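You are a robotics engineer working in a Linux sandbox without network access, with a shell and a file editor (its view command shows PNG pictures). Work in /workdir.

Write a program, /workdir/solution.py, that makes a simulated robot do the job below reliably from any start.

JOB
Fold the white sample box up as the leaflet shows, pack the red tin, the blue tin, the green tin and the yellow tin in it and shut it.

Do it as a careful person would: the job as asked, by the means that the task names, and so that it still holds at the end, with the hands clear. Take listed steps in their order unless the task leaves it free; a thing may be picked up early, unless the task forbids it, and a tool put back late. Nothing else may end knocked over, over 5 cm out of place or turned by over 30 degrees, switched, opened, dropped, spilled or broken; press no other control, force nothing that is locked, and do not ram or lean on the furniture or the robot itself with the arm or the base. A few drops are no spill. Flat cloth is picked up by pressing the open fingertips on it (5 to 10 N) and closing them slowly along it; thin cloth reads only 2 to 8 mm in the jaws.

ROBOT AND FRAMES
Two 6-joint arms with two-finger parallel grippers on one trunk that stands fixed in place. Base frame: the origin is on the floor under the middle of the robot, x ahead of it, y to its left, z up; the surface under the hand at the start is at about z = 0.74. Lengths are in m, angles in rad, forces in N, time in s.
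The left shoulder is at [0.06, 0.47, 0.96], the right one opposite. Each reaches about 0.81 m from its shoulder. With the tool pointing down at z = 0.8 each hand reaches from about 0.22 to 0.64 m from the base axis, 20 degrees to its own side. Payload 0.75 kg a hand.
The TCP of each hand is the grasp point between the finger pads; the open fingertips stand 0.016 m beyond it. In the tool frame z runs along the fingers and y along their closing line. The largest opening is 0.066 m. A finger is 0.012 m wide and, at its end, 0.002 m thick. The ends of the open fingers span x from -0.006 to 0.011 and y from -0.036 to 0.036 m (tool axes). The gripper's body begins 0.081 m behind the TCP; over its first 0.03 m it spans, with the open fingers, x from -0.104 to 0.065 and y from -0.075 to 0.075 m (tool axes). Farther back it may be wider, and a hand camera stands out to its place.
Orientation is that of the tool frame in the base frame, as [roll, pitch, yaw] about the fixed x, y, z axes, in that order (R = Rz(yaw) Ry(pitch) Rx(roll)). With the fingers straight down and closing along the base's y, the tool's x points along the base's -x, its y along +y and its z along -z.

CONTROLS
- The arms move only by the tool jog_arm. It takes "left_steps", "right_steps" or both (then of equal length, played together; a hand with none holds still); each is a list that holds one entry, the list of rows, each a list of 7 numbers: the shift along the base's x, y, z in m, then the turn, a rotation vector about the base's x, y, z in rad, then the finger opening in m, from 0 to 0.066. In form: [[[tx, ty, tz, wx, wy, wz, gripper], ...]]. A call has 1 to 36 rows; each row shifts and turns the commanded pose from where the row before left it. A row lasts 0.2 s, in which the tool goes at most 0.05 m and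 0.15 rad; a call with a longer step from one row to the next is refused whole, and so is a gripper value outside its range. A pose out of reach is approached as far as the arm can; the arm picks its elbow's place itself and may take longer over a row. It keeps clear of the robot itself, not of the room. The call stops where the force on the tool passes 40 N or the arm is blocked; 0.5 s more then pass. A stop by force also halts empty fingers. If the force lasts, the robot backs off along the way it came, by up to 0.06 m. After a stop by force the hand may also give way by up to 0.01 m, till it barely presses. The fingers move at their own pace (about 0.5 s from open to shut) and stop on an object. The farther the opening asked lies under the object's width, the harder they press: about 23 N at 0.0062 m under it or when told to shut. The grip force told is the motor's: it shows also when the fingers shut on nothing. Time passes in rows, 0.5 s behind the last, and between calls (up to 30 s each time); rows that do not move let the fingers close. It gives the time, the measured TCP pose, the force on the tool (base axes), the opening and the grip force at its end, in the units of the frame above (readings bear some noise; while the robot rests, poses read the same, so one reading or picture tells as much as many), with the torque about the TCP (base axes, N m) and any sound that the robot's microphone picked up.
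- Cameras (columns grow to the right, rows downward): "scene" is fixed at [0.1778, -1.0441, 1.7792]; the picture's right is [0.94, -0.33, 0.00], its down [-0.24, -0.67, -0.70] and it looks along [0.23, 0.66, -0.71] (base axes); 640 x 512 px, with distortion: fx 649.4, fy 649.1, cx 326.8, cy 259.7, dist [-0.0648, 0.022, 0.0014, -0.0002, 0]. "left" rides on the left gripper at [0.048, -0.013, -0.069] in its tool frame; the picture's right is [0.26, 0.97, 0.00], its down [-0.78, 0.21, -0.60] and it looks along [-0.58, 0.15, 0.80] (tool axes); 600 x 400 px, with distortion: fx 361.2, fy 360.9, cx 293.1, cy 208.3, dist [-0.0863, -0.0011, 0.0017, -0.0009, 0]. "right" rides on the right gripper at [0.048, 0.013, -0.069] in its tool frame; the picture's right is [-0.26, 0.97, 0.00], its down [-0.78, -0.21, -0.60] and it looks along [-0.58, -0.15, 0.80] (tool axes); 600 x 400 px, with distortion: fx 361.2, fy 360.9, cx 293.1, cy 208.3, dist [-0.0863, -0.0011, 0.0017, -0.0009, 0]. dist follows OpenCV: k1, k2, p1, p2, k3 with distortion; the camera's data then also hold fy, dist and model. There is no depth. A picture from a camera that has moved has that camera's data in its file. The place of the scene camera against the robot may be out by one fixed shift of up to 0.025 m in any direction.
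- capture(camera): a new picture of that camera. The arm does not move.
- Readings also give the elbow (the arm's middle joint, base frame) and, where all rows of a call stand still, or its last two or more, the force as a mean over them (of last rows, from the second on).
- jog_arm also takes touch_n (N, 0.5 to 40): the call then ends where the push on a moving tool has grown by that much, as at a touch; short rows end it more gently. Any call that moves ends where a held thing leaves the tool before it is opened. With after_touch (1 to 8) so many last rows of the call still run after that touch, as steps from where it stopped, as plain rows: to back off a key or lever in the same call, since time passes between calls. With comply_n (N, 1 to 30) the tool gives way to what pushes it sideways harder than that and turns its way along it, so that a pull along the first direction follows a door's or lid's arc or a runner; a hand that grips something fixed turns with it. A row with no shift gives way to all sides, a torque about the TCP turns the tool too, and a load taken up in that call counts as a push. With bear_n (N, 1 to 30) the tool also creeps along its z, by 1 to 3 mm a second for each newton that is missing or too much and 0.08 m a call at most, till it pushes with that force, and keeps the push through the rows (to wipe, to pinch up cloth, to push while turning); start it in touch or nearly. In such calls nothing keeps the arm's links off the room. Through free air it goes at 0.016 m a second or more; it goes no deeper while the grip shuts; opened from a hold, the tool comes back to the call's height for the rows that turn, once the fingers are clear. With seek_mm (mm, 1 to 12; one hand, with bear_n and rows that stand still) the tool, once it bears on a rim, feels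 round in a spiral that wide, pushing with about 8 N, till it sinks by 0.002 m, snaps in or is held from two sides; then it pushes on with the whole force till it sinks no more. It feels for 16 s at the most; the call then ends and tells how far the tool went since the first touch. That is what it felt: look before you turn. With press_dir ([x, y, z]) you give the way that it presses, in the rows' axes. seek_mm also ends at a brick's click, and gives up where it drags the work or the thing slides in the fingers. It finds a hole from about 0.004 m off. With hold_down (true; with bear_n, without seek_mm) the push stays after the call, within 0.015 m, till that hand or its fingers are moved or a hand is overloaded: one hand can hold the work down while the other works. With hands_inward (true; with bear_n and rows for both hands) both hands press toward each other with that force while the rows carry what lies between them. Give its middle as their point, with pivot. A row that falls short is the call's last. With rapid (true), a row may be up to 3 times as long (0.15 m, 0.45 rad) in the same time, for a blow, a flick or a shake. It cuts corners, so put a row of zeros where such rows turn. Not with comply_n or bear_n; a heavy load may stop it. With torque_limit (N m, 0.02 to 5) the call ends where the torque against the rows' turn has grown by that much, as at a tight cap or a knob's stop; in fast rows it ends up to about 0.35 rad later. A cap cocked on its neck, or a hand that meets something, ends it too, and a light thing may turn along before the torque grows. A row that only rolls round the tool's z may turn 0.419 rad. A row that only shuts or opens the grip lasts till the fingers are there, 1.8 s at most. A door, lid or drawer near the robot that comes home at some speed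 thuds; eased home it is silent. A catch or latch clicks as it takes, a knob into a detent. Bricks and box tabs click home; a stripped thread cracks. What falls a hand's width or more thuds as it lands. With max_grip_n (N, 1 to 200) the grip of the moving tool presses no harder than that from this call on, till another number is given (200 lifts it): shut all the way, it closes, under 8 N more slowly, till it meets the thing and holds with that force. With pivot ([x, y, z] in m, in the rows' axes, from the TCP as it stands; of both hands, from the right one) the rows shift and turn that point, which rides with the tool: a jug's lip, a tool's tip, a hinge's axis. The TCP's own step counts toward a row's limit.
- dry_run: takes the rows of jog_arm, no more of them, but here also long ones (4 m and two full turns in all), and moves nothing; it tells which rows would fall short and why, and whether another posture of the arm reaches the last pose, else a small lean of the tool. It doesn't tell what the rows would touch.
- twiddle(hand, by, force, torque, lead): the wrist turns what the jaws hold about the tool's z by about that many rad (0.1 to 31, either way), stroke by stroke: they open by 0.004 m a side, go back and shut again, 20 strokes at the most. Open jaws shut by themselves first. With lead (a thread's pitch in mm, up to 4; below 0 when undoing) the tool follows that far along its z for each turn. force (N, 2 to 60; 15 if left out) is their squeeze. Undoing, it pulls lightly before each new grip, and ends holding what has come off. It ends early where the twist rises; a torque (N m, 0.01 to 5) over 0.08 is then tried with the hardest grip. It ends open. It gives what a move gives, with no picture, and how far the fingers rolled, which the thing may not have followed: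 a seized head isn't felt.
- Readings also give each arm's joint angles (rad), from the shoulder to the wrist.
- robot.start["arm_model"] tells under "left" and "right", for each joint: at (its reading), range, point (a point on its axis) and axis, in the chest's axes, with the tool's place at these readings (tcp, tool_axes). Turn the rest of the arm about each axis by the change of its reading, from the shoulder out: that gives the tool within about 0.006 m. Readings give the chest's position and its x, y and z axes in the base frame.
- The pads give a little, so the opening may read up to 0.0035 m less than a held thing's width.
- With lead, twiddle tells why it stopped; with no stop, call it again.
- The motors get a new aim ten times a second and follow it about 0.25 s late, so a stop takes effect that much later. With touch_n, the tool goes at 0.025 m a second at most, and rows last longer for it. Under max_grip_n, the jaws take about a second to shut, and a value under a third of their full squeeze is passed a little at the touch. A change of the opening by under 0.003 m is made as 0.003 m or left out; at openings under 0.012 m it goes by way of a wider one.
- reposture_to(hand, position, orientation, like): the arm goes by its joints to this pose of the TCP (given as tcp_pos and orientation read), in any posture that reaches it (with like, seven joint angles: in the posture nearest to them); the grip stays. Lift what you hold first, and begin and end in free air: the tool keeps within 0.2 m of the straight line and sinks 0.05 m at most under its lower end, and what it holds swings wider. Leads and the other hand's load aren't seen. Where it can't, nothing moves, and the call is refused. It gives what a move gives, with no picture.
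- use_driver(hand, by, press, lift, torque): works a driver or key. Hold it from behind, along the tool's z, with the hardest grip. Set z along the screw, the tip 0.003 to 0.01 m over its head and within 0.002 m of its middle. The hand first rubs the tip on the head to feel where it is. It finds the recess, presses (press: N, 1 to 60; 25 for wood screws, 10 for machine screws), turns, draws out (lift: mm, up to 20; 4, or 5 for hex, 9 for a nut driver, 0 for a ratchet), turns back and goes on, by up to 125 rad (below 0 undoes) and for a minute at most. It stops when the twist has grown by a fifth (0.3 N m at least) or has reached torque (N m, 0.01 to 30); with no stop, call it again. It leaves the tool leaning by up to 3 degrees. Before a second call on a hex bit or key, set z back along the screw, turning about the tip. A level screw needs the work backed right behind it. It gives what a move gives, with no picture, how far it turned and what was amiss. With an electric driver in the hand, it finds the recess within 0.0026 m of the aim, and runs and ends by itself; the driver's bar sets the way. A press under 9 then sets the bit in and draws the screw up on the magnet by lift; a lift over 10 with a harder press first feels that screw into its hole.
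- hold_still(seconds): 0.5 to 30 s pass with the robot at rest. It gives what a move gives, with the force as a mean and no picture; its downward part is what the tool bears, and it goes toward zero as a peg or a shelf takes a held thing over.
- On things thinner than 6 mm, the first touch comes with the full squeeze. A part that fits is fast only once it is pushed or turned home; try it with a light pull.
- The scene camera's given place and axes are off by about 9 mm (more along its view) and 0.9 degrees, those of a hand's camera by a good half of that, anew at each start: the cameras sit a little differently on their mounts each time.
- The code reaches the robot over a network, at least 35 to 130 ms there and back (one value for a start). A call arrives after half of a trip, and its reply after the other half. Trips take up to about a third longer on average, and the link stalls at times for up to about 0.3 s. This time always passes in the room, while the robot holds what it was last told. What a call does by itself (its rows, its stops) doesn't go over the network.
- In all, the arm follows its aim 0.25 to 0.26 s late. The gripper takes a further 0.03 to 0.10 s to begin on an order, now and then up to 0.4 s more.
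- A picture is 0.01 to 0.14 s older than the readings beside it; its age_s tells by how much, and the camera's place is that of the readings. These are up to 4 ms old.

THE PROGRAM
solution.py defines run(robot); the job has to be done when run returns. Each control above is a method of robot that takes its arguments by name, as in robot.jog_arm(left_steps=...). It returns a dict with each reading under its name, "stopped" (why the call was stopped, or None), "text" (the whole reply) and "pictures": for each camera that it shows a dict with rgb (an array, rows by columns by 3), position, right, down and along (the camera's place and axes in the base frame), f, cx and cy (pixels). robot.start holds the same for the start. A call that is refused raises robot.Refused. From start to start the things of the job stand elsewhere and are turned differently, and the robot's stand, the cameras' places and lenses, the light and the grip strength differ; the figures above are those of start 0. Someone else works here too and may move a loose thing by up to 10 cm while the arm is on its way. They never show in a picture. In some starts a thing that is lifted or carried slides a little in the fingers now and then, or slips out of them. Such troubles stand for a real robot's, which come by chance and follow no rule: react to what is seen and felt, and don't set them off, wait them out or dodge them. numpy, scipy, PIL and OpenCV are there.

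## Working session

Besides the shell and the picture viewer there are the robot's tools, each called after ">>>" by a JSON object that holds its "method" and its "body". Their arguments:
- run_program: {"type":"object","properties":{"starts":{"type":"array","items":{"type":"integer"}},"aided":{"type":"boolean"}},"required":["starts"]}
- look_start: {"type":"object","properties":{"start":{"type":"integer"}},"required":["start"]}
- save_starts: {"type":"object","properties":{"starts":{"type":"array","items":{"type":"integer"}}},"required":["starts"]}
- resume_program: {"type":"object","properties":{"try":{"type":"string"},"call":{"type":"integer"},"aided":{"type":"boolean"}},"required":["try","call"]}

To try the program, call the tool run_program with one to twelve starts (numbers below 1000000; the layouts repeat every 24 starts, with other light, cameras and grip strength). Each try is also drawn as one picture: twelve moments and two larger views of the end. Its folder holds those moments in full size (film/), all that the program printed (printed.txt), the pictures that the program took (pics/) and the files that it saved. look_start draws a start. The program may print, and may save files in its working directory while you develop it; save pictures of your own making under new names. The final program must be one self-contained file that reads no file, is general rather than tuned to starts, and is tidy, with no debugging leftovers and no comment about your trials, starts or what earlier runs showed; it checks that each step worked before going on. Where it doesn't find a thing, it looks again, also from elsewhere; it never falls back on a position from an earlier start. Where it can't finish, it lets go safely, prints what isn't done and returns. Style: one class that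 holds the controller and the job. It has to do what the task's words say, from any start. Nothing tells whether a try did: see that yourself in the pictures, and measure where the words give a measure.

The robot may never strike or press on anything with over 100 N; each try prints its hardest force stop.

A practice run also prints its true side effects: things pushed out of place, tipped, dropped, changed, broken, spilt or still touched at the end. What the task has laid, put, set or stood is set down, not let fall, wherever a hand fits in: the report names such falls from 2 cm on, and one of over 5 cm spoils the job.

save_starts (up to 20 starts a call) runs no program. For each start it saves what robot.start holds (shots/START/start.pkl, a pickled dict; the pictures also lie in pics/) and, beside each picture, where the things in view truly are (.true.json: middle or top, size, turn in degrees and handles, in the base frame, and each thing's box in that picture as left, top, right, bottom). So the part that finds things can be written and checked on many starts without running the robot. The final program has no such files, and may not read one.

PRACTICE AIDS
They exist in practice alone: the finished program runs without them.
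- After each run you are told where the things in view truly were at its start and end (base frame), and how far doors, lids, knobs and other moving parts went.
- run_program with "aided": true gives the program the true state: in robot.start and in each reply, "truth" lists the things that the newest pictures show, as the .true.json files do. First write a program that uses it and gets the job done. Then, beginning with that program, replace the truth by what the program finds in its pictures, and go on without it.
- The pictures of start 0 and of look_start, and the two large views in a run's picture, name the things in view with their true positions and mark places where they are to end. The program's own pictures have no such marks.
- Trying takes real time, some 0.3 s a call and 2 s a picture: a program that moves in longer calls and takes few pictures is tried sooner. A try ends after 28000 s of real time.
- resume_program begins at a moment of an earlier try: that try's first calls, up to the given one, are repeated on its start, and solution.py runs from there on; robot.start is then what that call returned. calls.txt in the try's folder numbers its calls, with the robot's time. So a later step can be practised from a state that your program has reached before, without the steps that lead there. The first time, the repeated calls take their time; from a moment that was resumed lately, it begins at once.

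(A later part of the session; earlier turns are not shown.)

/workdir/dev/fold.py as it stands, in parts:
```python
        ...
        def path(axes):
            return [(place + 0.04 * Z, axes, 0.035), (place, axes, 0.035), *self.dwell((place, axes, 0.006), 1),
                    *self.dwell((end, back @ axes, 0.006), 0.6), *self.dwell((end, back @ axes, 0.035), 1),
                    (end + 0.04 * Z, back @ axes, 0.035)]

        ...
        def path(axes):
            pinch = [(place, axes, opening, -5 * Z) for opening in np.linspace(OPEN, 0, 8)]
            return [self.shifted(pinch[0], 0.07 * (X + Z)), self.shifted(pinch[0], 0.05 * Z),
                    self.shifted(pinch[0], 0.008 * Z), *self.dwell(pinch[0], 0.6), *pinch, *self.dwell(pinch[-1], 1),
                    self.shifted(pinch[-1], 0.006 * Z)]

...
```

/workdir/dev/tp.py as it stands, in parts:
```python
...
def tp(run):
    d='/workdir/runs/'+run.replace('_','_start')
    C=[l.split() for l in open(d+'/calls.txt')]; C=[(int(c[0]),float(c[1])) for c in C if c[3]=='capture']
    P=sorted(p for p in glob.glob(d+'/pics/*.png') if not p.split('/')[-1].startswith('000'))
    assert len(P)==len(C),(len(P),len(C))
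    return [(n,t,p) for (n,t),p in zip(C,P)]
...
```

```bash
cd /workdir && cat dev/fold.py
```

```text
    # ------------------------------------------------------------------ handling the box

    @staticmethod
    def finger_at(point, axes, toward, opening=OPEN):
        """The pose that has one fingertip at a point and the other one toward a direction from it."""
        return point + axes[:, 1] * np.sign(axes[:, 1] @ toward) * opening / 2, axes, opening

    def corner_at(self, point, axes, toward, opening=OPEN):
        """The pose that has the lower corner of one fingertip at a point."""
        return self.finger_at(point + CORNER * axes[:, 0] * np.sign(axes[2, 0]), axes, toward, opening)

    @staticmethod
    def shifted(pose, shift):
        return pose[0] + shift, *pose[1:3], 0 * Z

    @staticmethod
    def dwell(pose, seconds):
        return [pose] * round(seconds / ROW)

    def work(self, hand, poses, step=0.006, **options):
        """Moves one hand while the other one, if it holds the box down, bears against its pushes."""
        holder = OTHER[hand]
        tracks = {hand: self.line(hand, poses, step)}
        if self.force[holder][2] == -HOLD:
            tracks[holder] = [(self.goal[holder], self.grip[holder], -HOLD * Z - force * [0.7, 0.7, 0])
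                              for _, _, force in tracks[hand]]
        self.drive(tracks, **options)

    def perform(self, hand, wishes, path, step=0.006, moving=None):
        """Goes to the start of path(axes) and along it, with the first wished axes that suit; returns them."""
        axes = self.choose(hand, wishes, path, moving)
        poses = path(axes)
        self.travel(hand, *poses[0][:3])
        self.work(hand, poses[1:], step)
        return axes

    def lift_off(self, hand, height=0.05):
        place, axes = self.tip(hand, self.goal[hand])
        self.move(hand, (place, axes, self.grip[hand], 0 * Z), (place + 0.006 * Z, axes), (place + height * Z, axes),
                  step=0.012)

    def back_off(self, first):
        """After a stop, lets go of the card and draws the hands back along their fingers, but for one that holds."""
        for hand in (first, OTHER[first]):
            place, axes = self.tip(hand)
            near = self.free_gap(hand, self.joints(hand), self.grip[hand], self.card_points()) < 0.02
            if near and not self.force[hand].any():
                opening = min(self.reading[hand + "_grip_width"] + 0.012 * (hand == first), OPEN)
                with contextlib.suppress(Stopped):
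                    self.move(hand, *self.dwell((place, axes, max(opening, 0), 0 * Z), 0.6),
                              (place - 0.04 * axes[:, 2] + 0.01 * Z, axes))

    def dragging(self, places, axes):
        """Poses that come down on the card with the shut fingers, drag it through some places and rise again."""
        pulls = 3.5 * self.unit(np.gradient(places, axis=0))
        first, last = (places[0], axes, 0, -7 * Z), (places[-1], axes, 0, -7 * Z)
        return [self.shifted(first, 0.06 * Z), self.shifted(first, 0.006 * Z), self.shifted(first, 0),
                *self.dwell(first, 0.6), *((place, axes, 0, pull - 7 * Z) for place, pull in zip(places, pulls)),
                *self.dwell(last, 0.6), self.shifted(last, 0), self.shifted(last, 0.06 * Z)]

    def reaching(self, hand, place, tilt):
        """Tool axes that lean away from a hand's shoulder toward a place, the best first."""
        x, y, _ = place - SHOULDER[hand]
        return self.around(np.degrees(np.arctan2(y, x) - self.box_yaw()), tilt, (30, 20))

    def slide_blank(self):
        """Drags the blank under the fingertips, by both its ends, to its working place."""
        middle, yaw = self.at(0, 0, 2), self.box_yaw()
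        shift = np.r_[self.bench - middle[:2], 0]
        shares = np.linspace(0, 1, int((np.linalg.norm(shift) + 0.25 * abs(yaw)) / 0.005) + 4)
        corners = [self.on("inner", (x, -166, -1.5)) for x in (-85, 85)]
        flat = all(z < TABLE + 0.009 and y > self.bench[1] - 0.2 for _, y, z in corners)
        tracks = {}
        self.park("left")
        for hand, y in (("right", -142 if flat else -20), ("left", 260)):
            places = [middle + shift * [share, min(1.5 * share, 1), 0]
                      + self.turn(-Z * yaw * share) @ (self.at(0, y, 2) - middle) for share in shares]
            path = functools.partial(self.dragging, np.array(places))
            poses = path(self.choose(hand, self.reaching(hand, np.mean(places, axis=0), 25), path))
            self.travel(hand, *poses[0][:3])
            tracks[hand] = self.line(hand, poses[1:], 0.01)
        self.drive(tracks)

    def slide_tray(self):
        """Draws the box by its locked front wall to its working place."""
        place, back = self.at(0, -78, 24), self.turn(-Z * self.box_yaw())
        end = np.r_[self.bench, self.box_place[2]] + back @ (place - self.box_place)

        def path(axes):
            return [(place + 0.04 * Z, axes, 0.035), (place, axes, 0.035), *self.dwell((place, axes, 0.006), 1),
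                    *self.dwell((end, back @ axes, 0.006), 0.6), *self.dwell((end, back @ axes, 0.035), 1),
                    (end + 0.04 * Z, back @ axes, 0.035)]

        self.park("left")
        self.perform("right", self.around(0, 10, (0, 10)), path)

    def in_place(self, allowed):
        return np.abs(self.box_place[:2] - self.bench).max() < allowed and abs(self.box_yaw()) < 7 * allowed

    def place_box(self, hand, allowed=0.014):
        """Looks at the box, and slides it to its working place, square to the robot, if it is not there."""
        for more in (0, 0, 0.003, 0.006, 0.01, 0.015):
            self.park(OTHER[hand])
            self.look(hand)
            if self.in_place(allowed + more):
                return
            try:
                self.slide_tray() if self.front_rolled() else self.slide_blank()
                self.box_place, self.box_axes = np.r_[self.bench, TABLE + CARD / 2], np.eye(3)
            except Stopped:
                self.back_off("right")
        raise Unfinished("the box could not be slid to where both hands reach it")

    def holds(self, hand, x, y):
        miss = np.abs(self.tip(hand)[0] - self.at(x, y, 5))
        return self.force[hand].any() and np.all(miss < [0.015, 0.015, 0.008]) and abs(self.box_yaw()) < 0.18

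    def hold(self, hand, x, y):
        """Holds the box's floor down with the shut fingers."""
        if self.holds(hand, x, y):
            return
        if self.force[OTHER[hand]].any():
            self.clear()
        self.park(OTHER[hand])
        if self.force[hand].any():
            self.lift_off(hand, 0.07)
        self.place_box(hand)
        self.park(OTHER[hand])
        place = self.at(x, y, 2)
        self.perform(hand, self.around(-80 * SIDE[hand], 40),
                     lambda axes: [(place + height * Z, axes, 0) for height in (0.06, 0.006, 0.002, 0)], 0.01)
        self.press(hand, -HOLD * Z)

    def pull_cloth(self, hand, place):
        """Pinches the cloth beside the blank and pulls it away, the harder the longer it sticks."""
        def path(axes):
            pinch = [(place, axes, opening, -5 * Z) for opening in np.linspace(OPEN, 0, 8)]
            return [self.shifted(pinch[0], 0.07 * (X + Z)), self.shifted(pinch[0], 0.05 * Z),
                    self.shifted(pinch[0], 0.008 * Z), *self.dwell(pinch[0], 0.6), *pinch, *self.dwell(pinch[-1], 1),
                    self.shifted(pinch[-1], 0.006 * Z)]

        axes = self.perform(hand, self.around(-20 * SIDE[hand], 45, (20, 15)), path, 0.008)
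        for number, pull in enumerate(np.linspace(4, 16, 14)):
            x = self.tip(hand)[0][0]
            if x < place[0] + 0.06:
                aim = np.array([x + 0.01, place[1] + 0.008 * (-1) ** number, TABLE + 0.012])
                self.work(hand, self.dwell((aim, axes, 0, pull * (X + 0.25 * Z)), 0.6))
        here = self.tip(hand)[0]
        self.work(hand, [*self.dwell((here, axes, OPEN, 0 * Z), 1), (here + 0.07 * Z, axes)])

    def grip_ear(self, name):
        """Gets a left fingertip under a flat back ear, lifts it upright and grips it; returns whether it has it."""
        across, along, _ = self.box_axes.T

        def under(axes, y, push):
            return *self.finger_at(self.at(114, y, 1), axes, -along, 0.036), -push * Z

        def behind(axes, angle, push, point=(113, 108), opening=0.036):
            return (*self.finger_at(self.on(name, (*point, -1.5), angle), axes, -along, opening),
                    push * self.face(name, angle))

        def path(axes):
            _, up, face = self.panel_axes(name, 97).T
            upright, first = self.tool_axes(0.45 * across - up, face * (axes[:, 1] @ face)), under(axes, 131, 0)
            return [self.shifted(first, 0.04 * Z), self.shifted(first, 0.006 * Z),
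                    *self.dwell(under(axes, 131, 3), 0.6), *self.dwell(under(axes, 114, 2), 0.6),
                    *(behind(axes, *stage) for stage in ((20, 1), (45, 2), (70, 2), (95, 3))),
                    *(behind(tool, 97, 2, (105, 113), opening)
                      for tool, opening in ((axes, 0.036), (upright, 0.026), (upright, 0.012))),
                    *self.dwell((self.on(name, (105, 113, 0), 97), upright, 0, 0 * Z), 1.2)]

        self.touched = (name,)
        self.perform("left", [self.box_axes @ self.pointing(-90, 40, 90)], path)
        self.expect({name: 97})
        return self.reading["left_grip_width"] > 0.0008

    def draw_blank(self, pin):
        """Draws the blank, which the left hand grips, out of a cloth that the right one pins and then pushes back."""
        across, along, _ = self.box_axes.T
        back = 0.8 * across - 0.6 * along

        def path(axes):
            return [(pin + 0.05 * Z - 0.03 * across - 0.06 * along, axes, 0),
                    (pin + 0.025 * Z - 0.01 * along, axes, 0), (pin, axes, 0)]

        self.lift_off("right", 0.02)
        place, axes = self.tip("right", self.goal["right"])
        self.move("right", (place + 0.04 * Z - 0.06 * along, axes), step=0.015)
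        ways = itertools.product((60, 55, 65, 50), (45, 40, 35), (75, 60, 90, 45, 15))
        pinning = self.perform("right", [self.box_axes @ self.pointing(*way) for way in ways], path, 0.01)
        self.press("right", -HOLD * Z)
        place, axes = self.tip("left", self.goal["left"])
        end = place + 0.003 * Z - 0.065 * across
        self.work("left", [(place, axes, 0, -4 * across), (end, axes), *self.dwell((end, axes, 0, -13 * across), 1.2),
                           (end, axes, 0, 0 * Z)], 0.004)
        self.box_place = self.box_place - 0.065 * across
        pushed = pin + 0.05 * back, self.turn(-0.4 * Z) @ pinning, 0
        self.move("right", (pin, pinning, 0, 4 * back - 10 * Z), *self.dwell(pushed, 0.6), (*pushed, 0 * Z))
        self.lift_off("right")

    def unhook_cloth(self, cloth):
        """Frees the blank from a cloth that is caught on its far back ear."""
        pin = cloth[np.argsort(np.linalg.norm(cloth - self.at(171, 30, 3), axis=1))[:20]].mean(0) + 0.002 * Z
        self.hold("right", 40, -58)
        self.look("left")
        self.bent_ear = "back ear right"
        if self.grip_ear(self.bent_ear):
            self.draw_blank(pin)
        self.move("left", *self.dwell((*self.tip("left", self.goal["left"]), 0.03, 0 * Z), 0.8))
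        self.lift_off("left")
        self.expect({self.bent_ear: 55})

    def free_blank(self):
        """Gets a cloth that lies on the blank's far edge, or under it, back to its own side of the table."""
        for attempt in range(7):
            self.place_box("left", 0.022)
            views = []
            for y, azimuth in ((150, -10), (50, -35), (-40, -50)):
                self.point_camera("left", self.at(130, y, 0), azimuth, 25, 0.3)
                views.append(self.snap("left"))
            cloth, apart = self.find_cloth(views)
            bare = cloth[apart > 0.016]
            if np.sum(apart < 0.012) < 3 or not len(bare):
                return
            nearest = np.argsort(np.linalg.norm(bare - cloth[apart.argmin()], axis=1))[:20]
            x, y, _ = self.in_box(bare[nearest].mean(0))
            hand = "left" if y > -10 else "right"
            try:
                if y > 45 and np.sum(apart < 0.004) > (26 if attempt < 3 else 10):
                    self.unhook_cloth(bare)
                else:
                    self.hold(OTHER[hand], -50, np.clip(y, -50, 50))
                    self.look(hand)
                    self.pull_cloth(hand, self.at(x, y, 2))
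            except (Stopped, Hemmed):
                self.back_off(hand)
            self.clear()

    def achieve(self, what, hand, spot, panels, plan, *arguments, tries=6, effort=1.0):
        """With the box held down at a spot, looks at it and does to some panels what plan() names, till that is None.

        A move that has to be repeated is made with more force, and one that was stopped with less.
        """
        self.effort, last = {hand: effort, OTHER[hand]: 1.0}, None
        for attempt in range(tries + 1):
            try:
                self.hold(OTHER[hand], *spot)
                self.look(hand, panels)
                action = plan()
                if action is None:
                    return
                if attempt < tries and self.holds(OTHER[hand], *spot):
                    self.effort[hand] *= 1.12 if action == last else 1
                    self.touched, last = panels, action
                    action(hand, *arguments)
            except Stopped:
                last = None
                self.back_off(hand)
        raise Unfinished(what)

    # ------------------------------------------------------------------ sides and ears

    def side_wishes(self, hand, sign, tilt=30):
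        lean = self.turn(self.box_axes[:, 1] * np.radians(6 * sign))
        return [lean @ axes for axes in self.around(-90 * SIDE[hand], tilt, (0, 10))]

    def pry_side(self, hand, name, sign):
        """Eases a flat side's edge off the table with a fingertip, then takes it lower and lifts it slowly."""
        inward = -sign * self.box_axes[:, 0]
        self.effort[hand] = min(self.effort[hand], 1.15)

        def pose(axes, depth, angle, push=0, lift=0):
            point = self.on(name, (sign * (130.8 - depth), -48, -1.5), angle)
            return *self.corner_at(point, axes, inward), self.panel_axes(name, angle) @ [-sign * push, 0, lift]

        def stages(axes, first, last, count):
            return [pose(axes, *stage) for stage in np.linspace(first, last, count)]

        def path(axes):
            first, last = pose(axes, -6, 0), pose(axes, 0, 35)
            take = [*self.dwell(first, 0.6), *self.dwell(pose(axes, -5, 0, 0, -4), 0.6),
                    *self.dwell(pose(axes, 1, 0, 11, -3), 1.2)]
            return [self.shifted(first, 0.02 * Z), *take, *self.dwell(pose(axes, 1, 7, 10, 3.5), 1.2),
                    *stages(axes, (1, 6, 8, 1), (-5, 5, 0, 0), 8), *take, *self.dwell(pose(axes, 1, 8, 11, 4), 0.8),
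                    *stages(axes, (1, 16, 11, 5.5), (1, 46, 11, 8), 60), *self.dwell(pose(axes, 1, 46, 11, 8), 2),
< truncated lines 287-414 >
...5, -1.5)) * [1, 1, 0] + (TABLE + 0.003) * Z

        def pose(axes, angles, push, y=-140):
            angles = self.front_at(angles)
            return (*self.finger_at(self.on("inner", (0, y, -1.5), angles), axes, inward, 0.036),
                    push * self.face("inner", angles))

        def path(axes):
            first, last = self.finger_at(under, axes, inward, 0.036), pose(axes, (44, 35, 5), 0)
            return [self.shifted(first, 0.04 * Z - 0.02 * inward),
                    *self.dwell(self.shifted(first, -0.02 * inward), 0.6), first,
                    pose(axes, (20, 25, 10), 2.5, -147.5), pose(axes, (45, 30, 12), 2.5, -143),
                    pose(axes, (70, 30, 12), 2.5), *self.dwell(pose(axes, (88, 32, 10), 3), 1.6),
                    pose(axes, (90, 55, 10), 6), *self.dwell(pose(axes, (90, 80, 10), 7), 3),
                    pose(axes, (88, 55, 8), 0), pose(axes, (70, 42, 6), 0), last,
                    self.shifted(last, 0.05 * Z - 0.02 * inward)]

        self.perform(hand, [self.box_axes @ self.pointing(90, 40, 90)], path, 0.005)
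        self.expect(self.front_at((50, 45, 6)))

    def roll_front(self, hand):
        """Rolls the inner wall over the ears with one finger while the other one backs the front wall.

        Where the rim's inner crease gives way before its outer one, the fingers keep closer to the wall.
        """
        across, inward, _ = self.box_axes.T
        front, rim, inner = now = [self.angle(name) for name in FRONT]
        close = inner > rim + 22

        def between(axes, near, far):
            closing = self.unit(far - near)
            return ((near + far) / 2, self.tool_axes(np.cross(closing, across), closing * (axes[:, 1] @ inward)),
                    np.linalg.norm(far - near))

        def on_inner(angles, off=0):
            y = np.interp(sum(angles), [180, 250], [-145.5, -152.5]) if close else -152.5
            return self.on("inner", (0, y, -1.5 - off), self.front_at(angles))

        def behind(axes, angles, off=0):
            return between(axes, on_inner(angles, off) - 0.04 * self.unit(inward + Z), on_inner(angles, off))

        def gaping(axes, angle, off):
            near = self.on("front", (0, -104, -1.5 - off), angle)
            return between(axes, near, near + 0.06 * self.unit(inward + 0.84 * Z))

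        def astride(axes, angles, height, off):
            push = self.unit(self.face("inner", self.front_at(angles)) * [1, sum(angles) < 180, 1])
            return (*between(axes, self.on("front", (0, -81.5 - height, -1.5 - off), angles[0]), on_inner(angles)),
                    push * np.interp(sum(angles), [140, 180, 220, 260], [3, 5, 4, 0]))

        def approach(axes):
            if rim + inner > 90:
                first = gaping(axes, min(front, 50), 8)
                return [self.shifted(first, -0.04 * first[1][:, 2]), first, gaping(axes, 70, 2), gaping(axes, 86, 1)]
            first = behind(axes, now, 14)
            stages = [now] if close else [(max(front, wall), rim + 10, inner) for wall in (55, 72)]
            return [self.shifted(first, 0.03 * Z), first, *(behind(axes, angles) for angles in stages)]

        def path(axes):
            return [*approach(axes),
                    *(astride(axes, angles, height, off) for *angles, height, off in (CLOSE_ROLL if close else ROLL)
                      if sum(angles[1:]) > min(rim + inner - 5, 100)),
                    *(self.over_front(axes, height, min(opening, 19) if close else opening, push)
                      for height, opening, push in ROLL_END)]

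        return self.perform(hand, self.around(0, 0, (0, 0)), path, 0.004, "front")

    def over_front(self, axes, height, opening, push):
        """The pose with the fingers straight down on both sides of the front wall, the outer one against it."""
        return (self.at(0, opening / 2 - 83.5, height), self.tool_axes(self.box_axes @ [0, -0.04, -1], axes[:, 1]),
                opening / 1000, -push * Z)

    def rocking(self, axes, height, force):
        """Poses that pinch the front wall and rock along it, so that the card can slip between the fingers."""
        place, axes = self.over_front(axes, height, 10, 0)[:2]
        return [(place, self.turn(angle * self.box_axes[:, 1]) @ axes, 0, force)
                for angle in (0, 0, 0, 0.12, 0.12, -0.12, -0.12, 0, 0)]

    def squeeze_front(self, hand, axes, height):
        """Squeezes the rolled wall together, with a new grip lower down while it sticks; returns its width in mm."""
        self.work(hand, self.dwell(self.rocking(axes, height, 0 * Z)[0], 2.4))
        for pull in (2, 4, 6, 8, None):
            width = 1000 * self.reading[hand + "_grip_width"]
            if width < 9.5 or pull is None:
                return width
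            self.work(hand, [*self.dwell(self.over_front(axes, 4, width + 5, 3), 1.2),
                             *self.dwell(self.rocking(axes, 5, Z)[0], 1),
                             *2 * self.rocking(axes, 5, pull * (0.5 * Z - self.box_axes[:, 1]))])

    def seat_front(self, hand, axes):
        """Pushes the squeezed wall down with a light grip until its tabs click, then slides the fingers up again."""
        try:
            self.move(hand, self.rocking(axes, 7, -4 * Z)[0], rest=2, max_grip_n=5)
            for push in (8, 11, 14):
                if self.clicks < 2 and self.tip(hand)[0][2] > TABLE + 0.0035:
                    self.move(hand, *self.rocking(axes, 3, -push * Z))
            self.press(hand, 0 * Z)
        finally:
            self.move(hand, *self.dwell(self.over_front(axes, 7, 15, 0), 0.8), self.over_front(axes, 17, 15, 0),
                      max_grip_n=200)

    def lock_front(self, hand):
        """Rolls the wall, squeezes it together and seats its tabs in the floor."""
        if not self.front_rolled():
            axes = self.roll_front(hand)
        else:
            axes = self.perform(hand, self.around(0, 0, (0, 0)), lambda axes: [
                self.shifted(self.over_front(axes, height, 50, 0), -0.006 * self.box_axes[:, 1]) for height in (60, 7)])
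        for height in (7, 15, 15, 15, 15):
            width = self.squeeze_front(hand, axes, height)
            self.expect(LOCKED if 5.5 < width < 9.5 else self.front_at((51, 55, 55)))
            if width > 5.5:
                self.seat_front(hand, axes)
            if self.clicks > 1 or not self.front_rolled():
                break
        self.move(hand, *self.dwell(self.over_front(axes, 10, 15, 0), 0.6 * (width <= 5.5)),
                  *self.dwell((*self.over_front(axes, 16, 10, 0)[:2], 0.03), 0.6))
        self.lift_off(hand)

    def fold_front(self):
        def plan():
            if self.clicks > 1 and self.front_rolled():
                return None
            if self.angle("front") > 30:
                return self.lock_front
            return self.pry_front if self.on("inner", (0, -163, -1.5))[2] < TABLE + 0.009 else self.raise_front

        self.clicks = 0
        self.achieve("the front wall is not locked", "right", (0, 50), FRONT, plan, tries=9)
        self.expect(LOCKED)

    # ------------------------------------------------------------------ back wall, wings and flap

    @staticmethod
    def lid_at(back, lid, flap=None):
        return {"back": back, "lid": lid} | ({} if flap is None else {"flap": flap})

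    def pry_lid(self, hand):
        """Lifts the flat lid by a fingertip on the edge of its flap."""
        def pose(axes, depth, angle, push=0.0, lift=0):
            angles = self.lid_at(0, angle, 0)
            lean = self.turn(self.box_axes[:, 0] * np.radians(-np.interp(angle, [0, 12, 55, 85], [13, 30, 22, 5])))
            return (*self.finger_at(self.on("flap", (0, 300.5 - depth, -1.5), angles), lean @ axes, -Y),
                    self.panel_axes("lid", angles) @ [0, -push, lift])

        def lift(axes):
            return [self.shifted(pose(axes, -6, 0), 0.03 * Z), *self.dwell(pose(axes, -6, 0), 0.6),
                    pose(axes, -4, 0, 0, -3), *self.dwell(pose(axes, 1, 0, 7, -4), 1), pose(axes, 1, 2, 7, 1),
                    pose(axes, 1, 6, 5, 1)]

        axes = self.perform(hand, self.around(0, 0, (0, 10)), lift, 0.003)
        self.work(hand, [*(pose(axes, 2, angle, 2, 1) for angle in (12, 25, 45, 65)),
                         *self.dwell(pose(axes, 2, 85, 2, 1), 3.6), pose(axes, 0, 85), pose(axes, -25, 80)], 0.008)
        self.expect(self.lid_at(0, 40))

    def pull_lid(self, hand):
        """Pinches the lid from its end and pulls the back wall off the table by it."""
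        now = self.angle("back"), self.angle("lid")
        raised = now[0], max(now[1], 40 - now[0])

        def pose(axes, back, lid, opening=0.0, pull=0, y=262):
            lid_axes = self.panel_axes("lid", self.lid_at(back, max(lid, 40 - back)))
            return (self.on("lid", (0, y, 0), self.lid_at(back, lid)), lid_axes @ self.panel_axes("lid").T @ axes,
                    opening, pull * lid_axes[:, 1])

        def path(axes):
            return [pose(axes, *now, OPEN, 0, 320), pose(axes, *now, OPEN), pose(axes, *raised, OPEN),
                    *self.dwell(pose(axes, *raised), 0.8), *self.dwell(pose(axes, 5, 85), 3.6 * (now[1] < 28)),
                    pose(axes, 5, 50, 0, 4), pose(axes, 25, 48, 0, 5), pose(axes, 45, 40, 0, 5),
                    *self.dwell(pose(axes, 65, 30, 0, 6), 3.6), pose(axes, 55, 25), pose(axes, 35, 27),
                    *self.dwell(pose(axes, 35, 27, 0.05), 0.8), pose(axes, 35, 27, 0.05, 0, 320)]

        self.perform(hand, [self.tool_axes(-self.panel_axes("lid")[:, 1], self.face("lid"))], path, 0.008, "back")
        self.expect(self.lid_at(30, 33))

    def push_back(self, hand):
        """Slides the shut fingers down behind the lid and pushes the back wall upright."""
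        start, now = (self.angle("back"), self.angle("lid")), max(self.angle("back"), 25)
        axes = self.box_axes @ self.pointing(-90, 38, 180)

        def pose(name, y, back, lid, off=5, push=0):
            angles = self.lid_at(back, lid)
            return self.on(name, (0, y, -off), angles), axes, 0, push * self.face(name, angles)

        self.travel(hand, *pose("lid", 325, *start, 40)[:3])
        self.work(hand, [pose("lid", 255, *start, 15), pose("lid", 220, now, 80 - now),
                         pose("lid", 140, now, 80 - now, 8), pose("back", 120, now, 0, 12),
                         pose("back", 114, now + 10, 0, 7, 3), pose("back", 112, 70, 0, 5, 4),
                         *self.dwell(pose("back", 110, 90, 0, 5, 6), 4.6), pose("back", 112, 70, 0),
                         (self.at(0, 170, 50), axes), (self.at(0, 260, 90), axes)], 0.008)
        self.expect(self.lid_at(45, 25))

    def fold_back(self):
        def plan():
            back, slope = self.angle("back"), self.angle("back") + self.angle("lid")
            if slope < 20:
                return self.pry_lid
            return self.pull_lid if back < 18 or slope < 50 else self.push_back if back < 38 else None

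        self.achieve("the back wall is not folded up", "left", (0, 12), ("back", "lid", "flap"), plan, tries=8)

    def twist(self, hand, name, point, bent, rest, lean=0):
        """Pinches a wing or the flap from the lid's end and turns it to the angles bent, then back to those of rest."""
        start = {panel: max(self.angle(panel), -10) for panel in bent}

        def pose(axes, angles, opening=0.001):
            share = (angles[name] - start[name]) / (bent[name] - start[name])
            turn = self.panel_axes(name, angles) @ self.turn(Z * np.radians(lean) * share) @ self.panel_axes(name).T
            return self.on(name, point, angles), turn @ axes, opening

        def turning(axes, first, last, count):
            return [pose(axes, {panel: first[panel] + (last[panel] - first[panel]) * k / count for panel in first})
                    for k in range(1, count + 1)]

        def path(axes):
            first, last = pose(axes, start, 0.05), pose(axes, rest, 0.03)
            return [self.shifted(first, -0.035 * axes[:, 2]), *self.dwell(first, 0.4),
                    *self.dwell(pose(axes, start), 0.8), *turning(axes, start, bent, 9),
                    *self.dwell(pose(axes, bent), 3), *turning(axes, bent, rest, 4), *self.dwell(last, 0.8),
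                    self.shifted(last, -0.045 * last[1][:, 2])]

        self.perform(hand, [self.tool_axes(-self.panel_axes(name)[:, 1], self.face(name))], path, 0.008, "back")
        self.expect(rest)

    def clip_wing(self, hand, name, sign):
        """Squeezes a half-folded wing flat onto the lid, so that it springs back to square."""
        now, upright = self.angle(name), {"lid": 82 - self.angle("back")}

        def pose(axes, wing, inset, off=0, lid=upright):
            angles = lid | {name: wing}
            near = self.on("lid", (sign * (87.2 - inset), 240, -1.5 - off), angles)
            far = self.on(name, (sign * 109, 240, -1.5 - off), angles)
            down, closing = -self.panel_axes("lid", angles)[:, 1], self.unit(far - near)
            inward = sign * np.cross(down, closing)
            tool = self.tool_axes(down + 0.29 * inward, closing * axes[1, 1])
            return ((near + far) / 2 - CORNER * tool[:, 0] * np.sign(tool[:, 0] @ inward), tool,
                    np.linalg.norm(far - near))

        def path(axes):
            first, flat = pose(axes, now, 8, 12, {}), pose(axes, 175, 22)[:2]
            away = self.shifted(first, -0.03 * first[1][:, 2])
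            return [away, first, pose(axes, now, 8, 0, {}), pose(axes, now, 8),
                    *(pose(axes, wing, np.interp(wing, [now, 150], [8, 22])) for wing in np.linspace(now, 165, 9)[1:]),
                    *self.dwell((*flat, 0), 4), *self.dwell((*flat, 0.02), 0.6),
                    *(pose(axes, wing, 18, 6) for wing in (140, 115, 90)), away]

        self.perform(hand, self.around(0, 0, (0, 0)), path, 0.006, "back")
        self.expect({name: 95, "lid": 32})

    def twist_wing(self, hand, name, sign):
        self.twist(hand, name, (sign * 108, 244, 0), {name: 130}, {name: 74}, -20 * sign)

    def fold_wing(self, which):
        name = "wing " + which

        def plan():
            return self.twist_wing if self.angle(name) < 55 else self.clip_wing if self.angle(name) < 88 else None

        self.achieve(f"the lid's {which} wing is not folded", "left", (0, 12), ("back", "lid", name), plan,
                     name, -SIDE[which])

    def twist_flap(self, hand):
        self.twist(hand, "flap", (-58, 284, 0), self.lid_at(17, 0, 123), self.lid_at(32, 22, 66))

    def fold_flap(self):
        """Folds the flap, and puts up the back wall again, which sinks under that."""
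        def plan():
            return self.twist_flap if self.angle("flap") < 45 else self.push_back if self.angle("back") < 36 else None

        self.achieve("the lid's flap is not folded", "left", (0, 12), ("back", "lid", "flap"), plan)
```

```bash
cd /workdir && sed -n 1336,1458p solution.py
```

```text
    # ------------------------------------------------------------------ sides and ears

    def side_wishes(self, hand, sign, tilt=30):
        lean = self.turn(self.box_axes[:, 1] * np.radians(6 * sign))
        return [lean @ axes for axes in self.around(-90 * SIDE[hand], tilt, (0, 10))]

    def pry_side(self, hand, name, sign):
        """Eases a flat side's edge off the table with a fingertip, then takes it lower and lifts it slowly."""
        inward = -sign * self.box_axes[:, 0]
        self.effort[hand] = min(self.effort[hand], 1.15)

        def pose(axes, depth, angle, push=0, lift=0):
            point = self.on(name, (sign * (130.8 - depth), -48, -1.5), angle)
            return *self.corner_at(point, axes, inward), self.panel_axes(name, angle) @ [-sign * push, 0, lift]

        def stages(axes, first, last, count):
            return [pose(axes, *stage) for stage in np.linspace(first, last, count)]

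        def path(axes):
            first, last = pose(axes, -6, 0), pose(axes, 0, 35)
            take = [*self.dwell(first, 0.6), *self.dwell(pose(axes, -5, 0, 0, -4), 0.6),
                    *self.dwell(pose(axes, 1, 0, 11, -3), 1.2)]
            return [self.shifted(first, 0.02 * Z), *take, *self.dwell(pose(axes, 1, 7, 10, 3.5), 1.2),
                    *stages(axes, (1, 6, 8, 1), (-5, 5, 0, 0), 8), *take, *self.dwell(pose(axes, 1, 8, 11, 4), 0.8),
                    *stages(axes, (1, 16, 11, 5.5), (1, 46, 11, 8), 60), *self.dwell(pose(axes, 1, 46, 11, 8), 2),
                    last, self.shifted(last, 0.008 * Z - 0.025 * inward)]

        self.perform(hand, self.side_wishes(hand, sign, 40), path, 0.003)
        self.expect({name: 22})

    def sweep_side(self, hand, name, sign):
        """Sweeps a side that is off the table past upright with the inside of a finger."""
        inward, now = -sign * self.box_axes[:, 0], self.angle(name)

        def pose(axes, angle, push=0):
            point = self.on(name, (sign * 130.8, -45, -1.5), angle) - 0.012 * Z
            if angle > 90:
                point = self.on(name, (sign * 118.8, -45, -1.5), angle)
            point[2] = max(point[2], TABLE + 0.001)
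            return *self.finger_at(point, axes, inward), push * self.face(name, max(angle, 60))

        def path(axes):
            first = pose(axes, now)
            return [self.shifted(first, 0.03 * Z - 0.009 * inward),
                    *self.dwell(self.shifted(first, -0.009 * inward), 0.6), first,
                    *(pose(axes, angle, 5) for angle in np.linspace(now, 125, 10)), *self.dwell(pose(axes, 125, 5), 1),
                    pose(axes, 90), pose(axes, 50), self.shifted(pose(axes, 50), 0.035 * Z)]

        self.perform(hand, self.side_wishes(hand, sign), path, 0.005)
        self.expect({name: 65})

    def crease_side(self, hand, name, sign):
        """Presses a side nearly flat onto the floor, so that it springs back to upright."""
        inward, now = -sign * self.box_axes[:, 0], self.angle(name)

        def pose(axes, angle, push=0, off=0):
            point = self.on(name, (sign * 121, -45, -1.5), angle) - off * inward
            return *self.corner_at(point, axes, inward, 0.02 + off), push * self.face(name, angle)

        def path(axes):
            first, last = pose(axes, now, 0, 0.012), pose(axes, 85, 0, 0.008)
            return [self.shifted(first, 0.03 * Z), first, pose(axes, max(now, 90), 2),
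                    pose(axes, 120, 4), *(pose(axes, *stage) for stage in np.linspace((135, 5), (160, 12), 25)),
                    *self.dwell(pose(axes, 160, 12), 5), pose(axes, 135), pose(axes, 100), pose(axes, 85), last,
                    self.shifted(last, 0.03 * Z)]

        ears = name.replace("side", "front ear"), name.replace("side", "back ear")
        self.touched += ears
        self.perform(hand, self.side_wishes(hand, sign), path, 0.005)
        self.expect({name: 90} | dict.fromkeys(ears, -40))

    def lift_side(self, which):
        name = "side " + which
        self.achieve(f"the {which} side does not come off the table", "right", (0, -35), (name,),
                     lambda: self.pry_side if self.angle(name) < 11 else None, name, -SIDE[which],
                     tries=8, effort=1.0 if which == "left" else 0.75)

    def fold_side(self, which):
        """Folds a side upright; an ear that was bent in before would jam on the floor, and is turned out first."""
        name, ear = "side " + which, "back ear " + which

        def plan():
            return self.sweep_side if self.angle(name) < 50 else self.crease_side if self.angle(name) < 84 else None

        if ear == self.bent_ear:
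            self.achieve(f"the {which} side is not raised", "right", (0, -3), (name,),
                         lambda: self.sweep_side if self.angle(name) < 40 else None, name, -SIDE[which])
            self.achieve(f"the {which} back ear is in the side's way", "left", (30, -58), (ear, name),
                         lambda: self.turn_ear if self.angle(ear) > 0 else None, ear, name, -45, -10, tries=4)
        self.achieve(f"the {which} side is not upright", "right", (0, -3), (name,), plan, name, -SIDE[which])

    def turn_ear(self, hand, name, side, bent=148, rest=85):
        """Pinches an ear from above and turns it to the angle bent, from which it springs back to the angle rest."""
        x, y = np.sign(self.outlines[self.names.index(name)].mean(0))
        first = max(self.angle(name), -10)

        def pose(axes, ear, wall, opening=0.001):
            return (self.on(name, (x * 119, y * 105, 0), {name: ear, side: wall}),
                    axes @ self.turn(-Z * np.radians(x * y * max(ear, min(bent, -10)))), opening)

        def path(axes):
            start, end = pose(axes, self.angle(name), self.angle(side), 0.04), pose(axes, rest, 90, 0.03)
            return [self.shifted(start, 0.03 * Z), *self.dwell(start, 0.4),
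                    *self.dwell(pose(axes, first, self.angle(side)), 0.8),
                    *(pose(axes, ear, 84) for ear in np.linspace(first, bent, 9)[1:]),
                    *self.dwell(pose(axes, bent, 84), 4),
                    *(pose(axes, ear, wall) for ear, wall in zip(np.linspace(bent, rest, 4)[1:], (85, 86, 90))),
                    *self.dwell(end, 0.8), self.shifted(end, 0.03 * Z)]

        away = self.unit((self.on(name, (x * 119, y * 78, 0)) - SHOULDER[hand]) * [1, 1, 0])
        wishes = [self.tool_axes(lean * away - Z, self.box_axes[:, 0]) for lean in (0, 0.05, 0.1, 0.15)]
        self.perform(hand, wishes, path)
        self.expect({name: rest})

    def fold_ear(self, end, which):
        name, side = f"{end} ear {which}", "side " + which
        hand, spot = ("right", (30, 62)) if end == "front" else ("left", (30, -58))
        self.achieve(f"the {which} {end} ear is not folded in", hand, spot, (name, side),
                     lambda: self.turn_ear if self.angle(name) < 74 else None, name, side, tries=4)

    # ------------------------------------------------------------------ the double front wall

    @staticmethod
```

```bash
cd /workdir && cat dev/r5.py | head -60; echo ------; cat dev/tp.py | head -60; echo -----; cat dev/v.py; echo ----; cat dev/build.py; echo; ls runs/095_start146/pics/*.png | xargs -n1 basename | tr '\n' ' '; head -3 runs/095_start146/calls.txt
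```

```text
import sys,json; sys.path.insert(0,'/workdir/dev')
from lab import *
from tp import tp
def tview(s,p):
    j=json.load(open(p[:-4]+'.json')); h=p.split('_')[-1][:-4]
    A=np.column_stack([j['right'],j['down'],j['along']]); u,_,v=np.linalg.svd(A); A=u@v@s.turn(CAMERA_TURN[h]).T
    s.reading=dict(s.reading); s.reading[h+'_tcp_pos']=np.array(j['position'])-A@CAMERA_PLACE[h]; s.reading[h+'_orientation']=Rotation.from_matrix(A).as_euler('xyz')
    return s.make_view(h,dict(j,rgb=cv2.imread(p)[...,::-1].copy()))
if __name__=='__main__':
    P={n:p for n,t,p in tp('071_91')}
    s=devat(72,91,247); s.tr={}
    o=BoxPacker.refit
    def rf(s,v,t,f,tr=5):
        r=o(s,v,t,f,tr); print('   ',t,f,tr,int(r[1].sum()),r[0].sum(),rd([s.angle(k) for k in FRONT])); return r
    BoxPacker.refit=rf
    for ns,e in (((258,),None),((263,265),(2,20,8)),((271,273),(50,26,4)),((293,295),(51,55,55)),((312,314),(51,55,55)),((333,335),(89,82,97))):
        s.touched=FRONT if e else ()
        if e: s.expect(s.front_at(e))
        r=s.recognise([tview(s,P[n]) for n in ns]); print(ns,r,rd(s.box_place*1000),rd(np.degrees(s.box_yaw()),1),rd([s.angle(k) for k in FRONT]))
------
import sys,glob,cv2,numpy as np
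def tp(run):
    d='/workdir/runs/'+run.replace('_','_start')
    C=[l.split() for l in open(d+'/calls.txt')]; C=[(int(c[0]),float(c[1])) for c in C if c[3]=='capture']
    P=sorted(p for p in glob.glob(d+'/pics/*.png') if not p.split('/')[-1].startswith('000'))
    assert len(P)==len(C),(len(P),len(C))
    return [(n,t,p) for (n,t),p in zip(C,P)]
if __name__=='__main__':
    a=sys.argv; L=[x for x in tp(a[1]) if int(a[2])<=x[0]<=int(a[3])]; nc=int(a[4]); sc=float(a[5]); I=[]
    for n,t,p in L:
        i=cv2.resize(cv2.imread(p),None,fx=sc,fy=sc,interpolation=cv2.INTER_AREA); cv2.putText(i,f'{n} {t:.0f}s',(3,14),0,.5,(0,255,255),1); I.append(i)
    while len(I)%nc: I.append(0*I[0])
    cv2.imwrite('/workdir/v/a.png',np.vstack([np.hstack(I[k:k+nc]) for k in range(0,len(I),nc)]))
-----
import sys,glob
from PIL import Image
fs=[f for f in sorted(glob.glob(f'/workdir/runs/{sys.argv[1]}*/pics/*.png'),key=lambda f:int(f.split('/')[-1].split('_')[0])) if 'scene' not in f][-int(sys.argv[2]):]
print([f.split('/')[-1] for f in fs])
W=Image.new('RGB',(1200,400*((len(fs)+1)//2)))
for i,f in enumerate(fs): W.paste(Image.open(f).point(lambda v:min(255,int(255*(v/255)**0.75))),((i%2)*600,(i//2)*400))
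W.save('/workdir/v/a.png')
----
import sys,glob,pickle,base64,zlib,os
D=os.path.dirname(os.path.abspath(__file__))+'/'
PARTS=['core.py','plan.py','see.py','job.py','fold.py','pack.py']
def source(): return ''.join(open(D+p).read() for p in PARTS)
def rundir(run,start='*'): return sorted(glob.glob(f'/workdir/runs/{int(run):03d}_start{start}'))[0]
if __name__=='__main__':
    state=''
    if len(sys.argv)>2:
        st=pickle.load(open(rundir(sys.argv[2],sys.argv[3])+'/states.pkl','rb'))[int(sys.argv[4])]
        state=base64.b64encode(zlib.compress(pickle.dumps(st))).decode()
    src=source()+open(D+'devtail.py').read()+open(D+sys.argv[1]+'.py').read()+f'STATE={state!r}\n'
    compile(src,'solution.py','exec'); open('/workdir/solution.py','w').write(src)

000_left.png 000_right.png 000_scene.png 007_left.png 010_left.png 014_left.png 017_left.png 020_left.png 022_left.png 025_left.png 032_right.png 035_right.png 038_right.png 040_right.png 043_right.png 045_right.png 048_right.png 052_left.png 064_left.png 066_left.png 068_left.png 071_left.png 073_left.png 077_right.png 083_left.png 096_left.png 098_left.png 101_left.png 103_left.png 105_left.png 109_right.png 115_left.png 135_left.png 137_left.png 147_left.png 149_left.png 151_left.png 153_left.png 157_right.png 162_left.png 176_left.png 178_left.png 180_left.png 183_left.png 185_left.png 187_left.png 189_left.png 191_left.png 193_left.png 196_left.png 199_left.png 201_left.png 203_left.png 205_left.png 211_right.png 213_right.png 215_right.png 217_right.png 220_right.png 222_right.png 224_right.png 226_right.png 228_right.png 232_left.png 237_right.png 245_right.png 247_right.png 250_right.png 258_right.png 260_right.png 264_left.png 270_right.png 275_right.png 277_right.png 283_right.png 288_left.png 295_left.png 297_left.png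 304_left.png 306_left.png 313_left.png 315_left.png 321_left.png 323_left.png 329_left.png 334_right.png 339_right.png 345_left.png 351_left.png 353_left.png 360_left.png 362_left.png 369_left.png 371_left.png 377_left.png 379_left.png 1 0.8 s reposture_to
2 1.6 s reposture_to
3 3.4 s jog_arm
```

```bash
cd /workdir && python3 - <<'E'
import sys; sys.path.insert(0,'dev')
from tp import tp
print([(n,round(t),p.split('/')[-1][:-4]) for n,t,p in tp('095_146') if n>95])
E
python3 dev/tp.py 095_146 220 331 4 0.6
```

```text
[(106, 310, '135_left'), (108, 313, '137_left'), (116, 343, '147_left'), (118, 347, '149_left'), (120, 349, '151_left'), (122, 356, '153_left'), (125, 366, '157_right'), (130, 380, '162_left'), (142, 424, '176_left'), (144, 428, '178_left'), (146, 431, '180_left'), (148, 437, '183_left'), (150, 444, '185_left'), (152, 450, '187_left'), (154, 453, '189_left'), (156, 456, '191_left'), (158, 459, '193_left'), (160, 464, '196_left'), (163, 473, '199_left'), (165, 477, '201_left'), (167, 479, '203_left'), (169, 485, '205_left'), (174, 506, '211_right'), (176, 509, '213_right'), (178, 516, '215_right'), (180, 518, '217_right'), (182, 522, '220_right'), (184, 526, '222_right'), (186, 531, '224_right'), (188, 534, '226_right'), (190, 537, '228_right'), (193, 555, '232_left'), (198, 566, '237_right'), (205, 603, '245_right'), (207, 605, '247_right'), (209, 618, '250_right'), (216, 663, '258_right'), (218, 669, '260_right'), (222, 684, '264_left'), (227, 697, '270_right'), (232, 716, '275_right'), (234, 721, '277_right'), (239, 741, '283_right'), (244, 754, '288_left'), (250, 784, '295_left'), (252, 790, '297_left'), (258, 820, '304_left'), (260, 826, '306_left'), (266, 855, '313_left'), (268, 861, '315_left'), (274, 890, '321_left'), (276, 896, '323_left'), (281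, 915, '329_left'), (286, 928, '334_right'), (291, 946, '339_right'), (296, 958, '345_left'), (302, 988, '351_left'), (304, 994, '353_left'), (310, 1024, '360_left'), (312, 1029, '362_left'), (318, 1059, '369_left'), (320, 1065, '371_left'), (326, 1094, '377_left'), (328, 1100, '379_left')]
```

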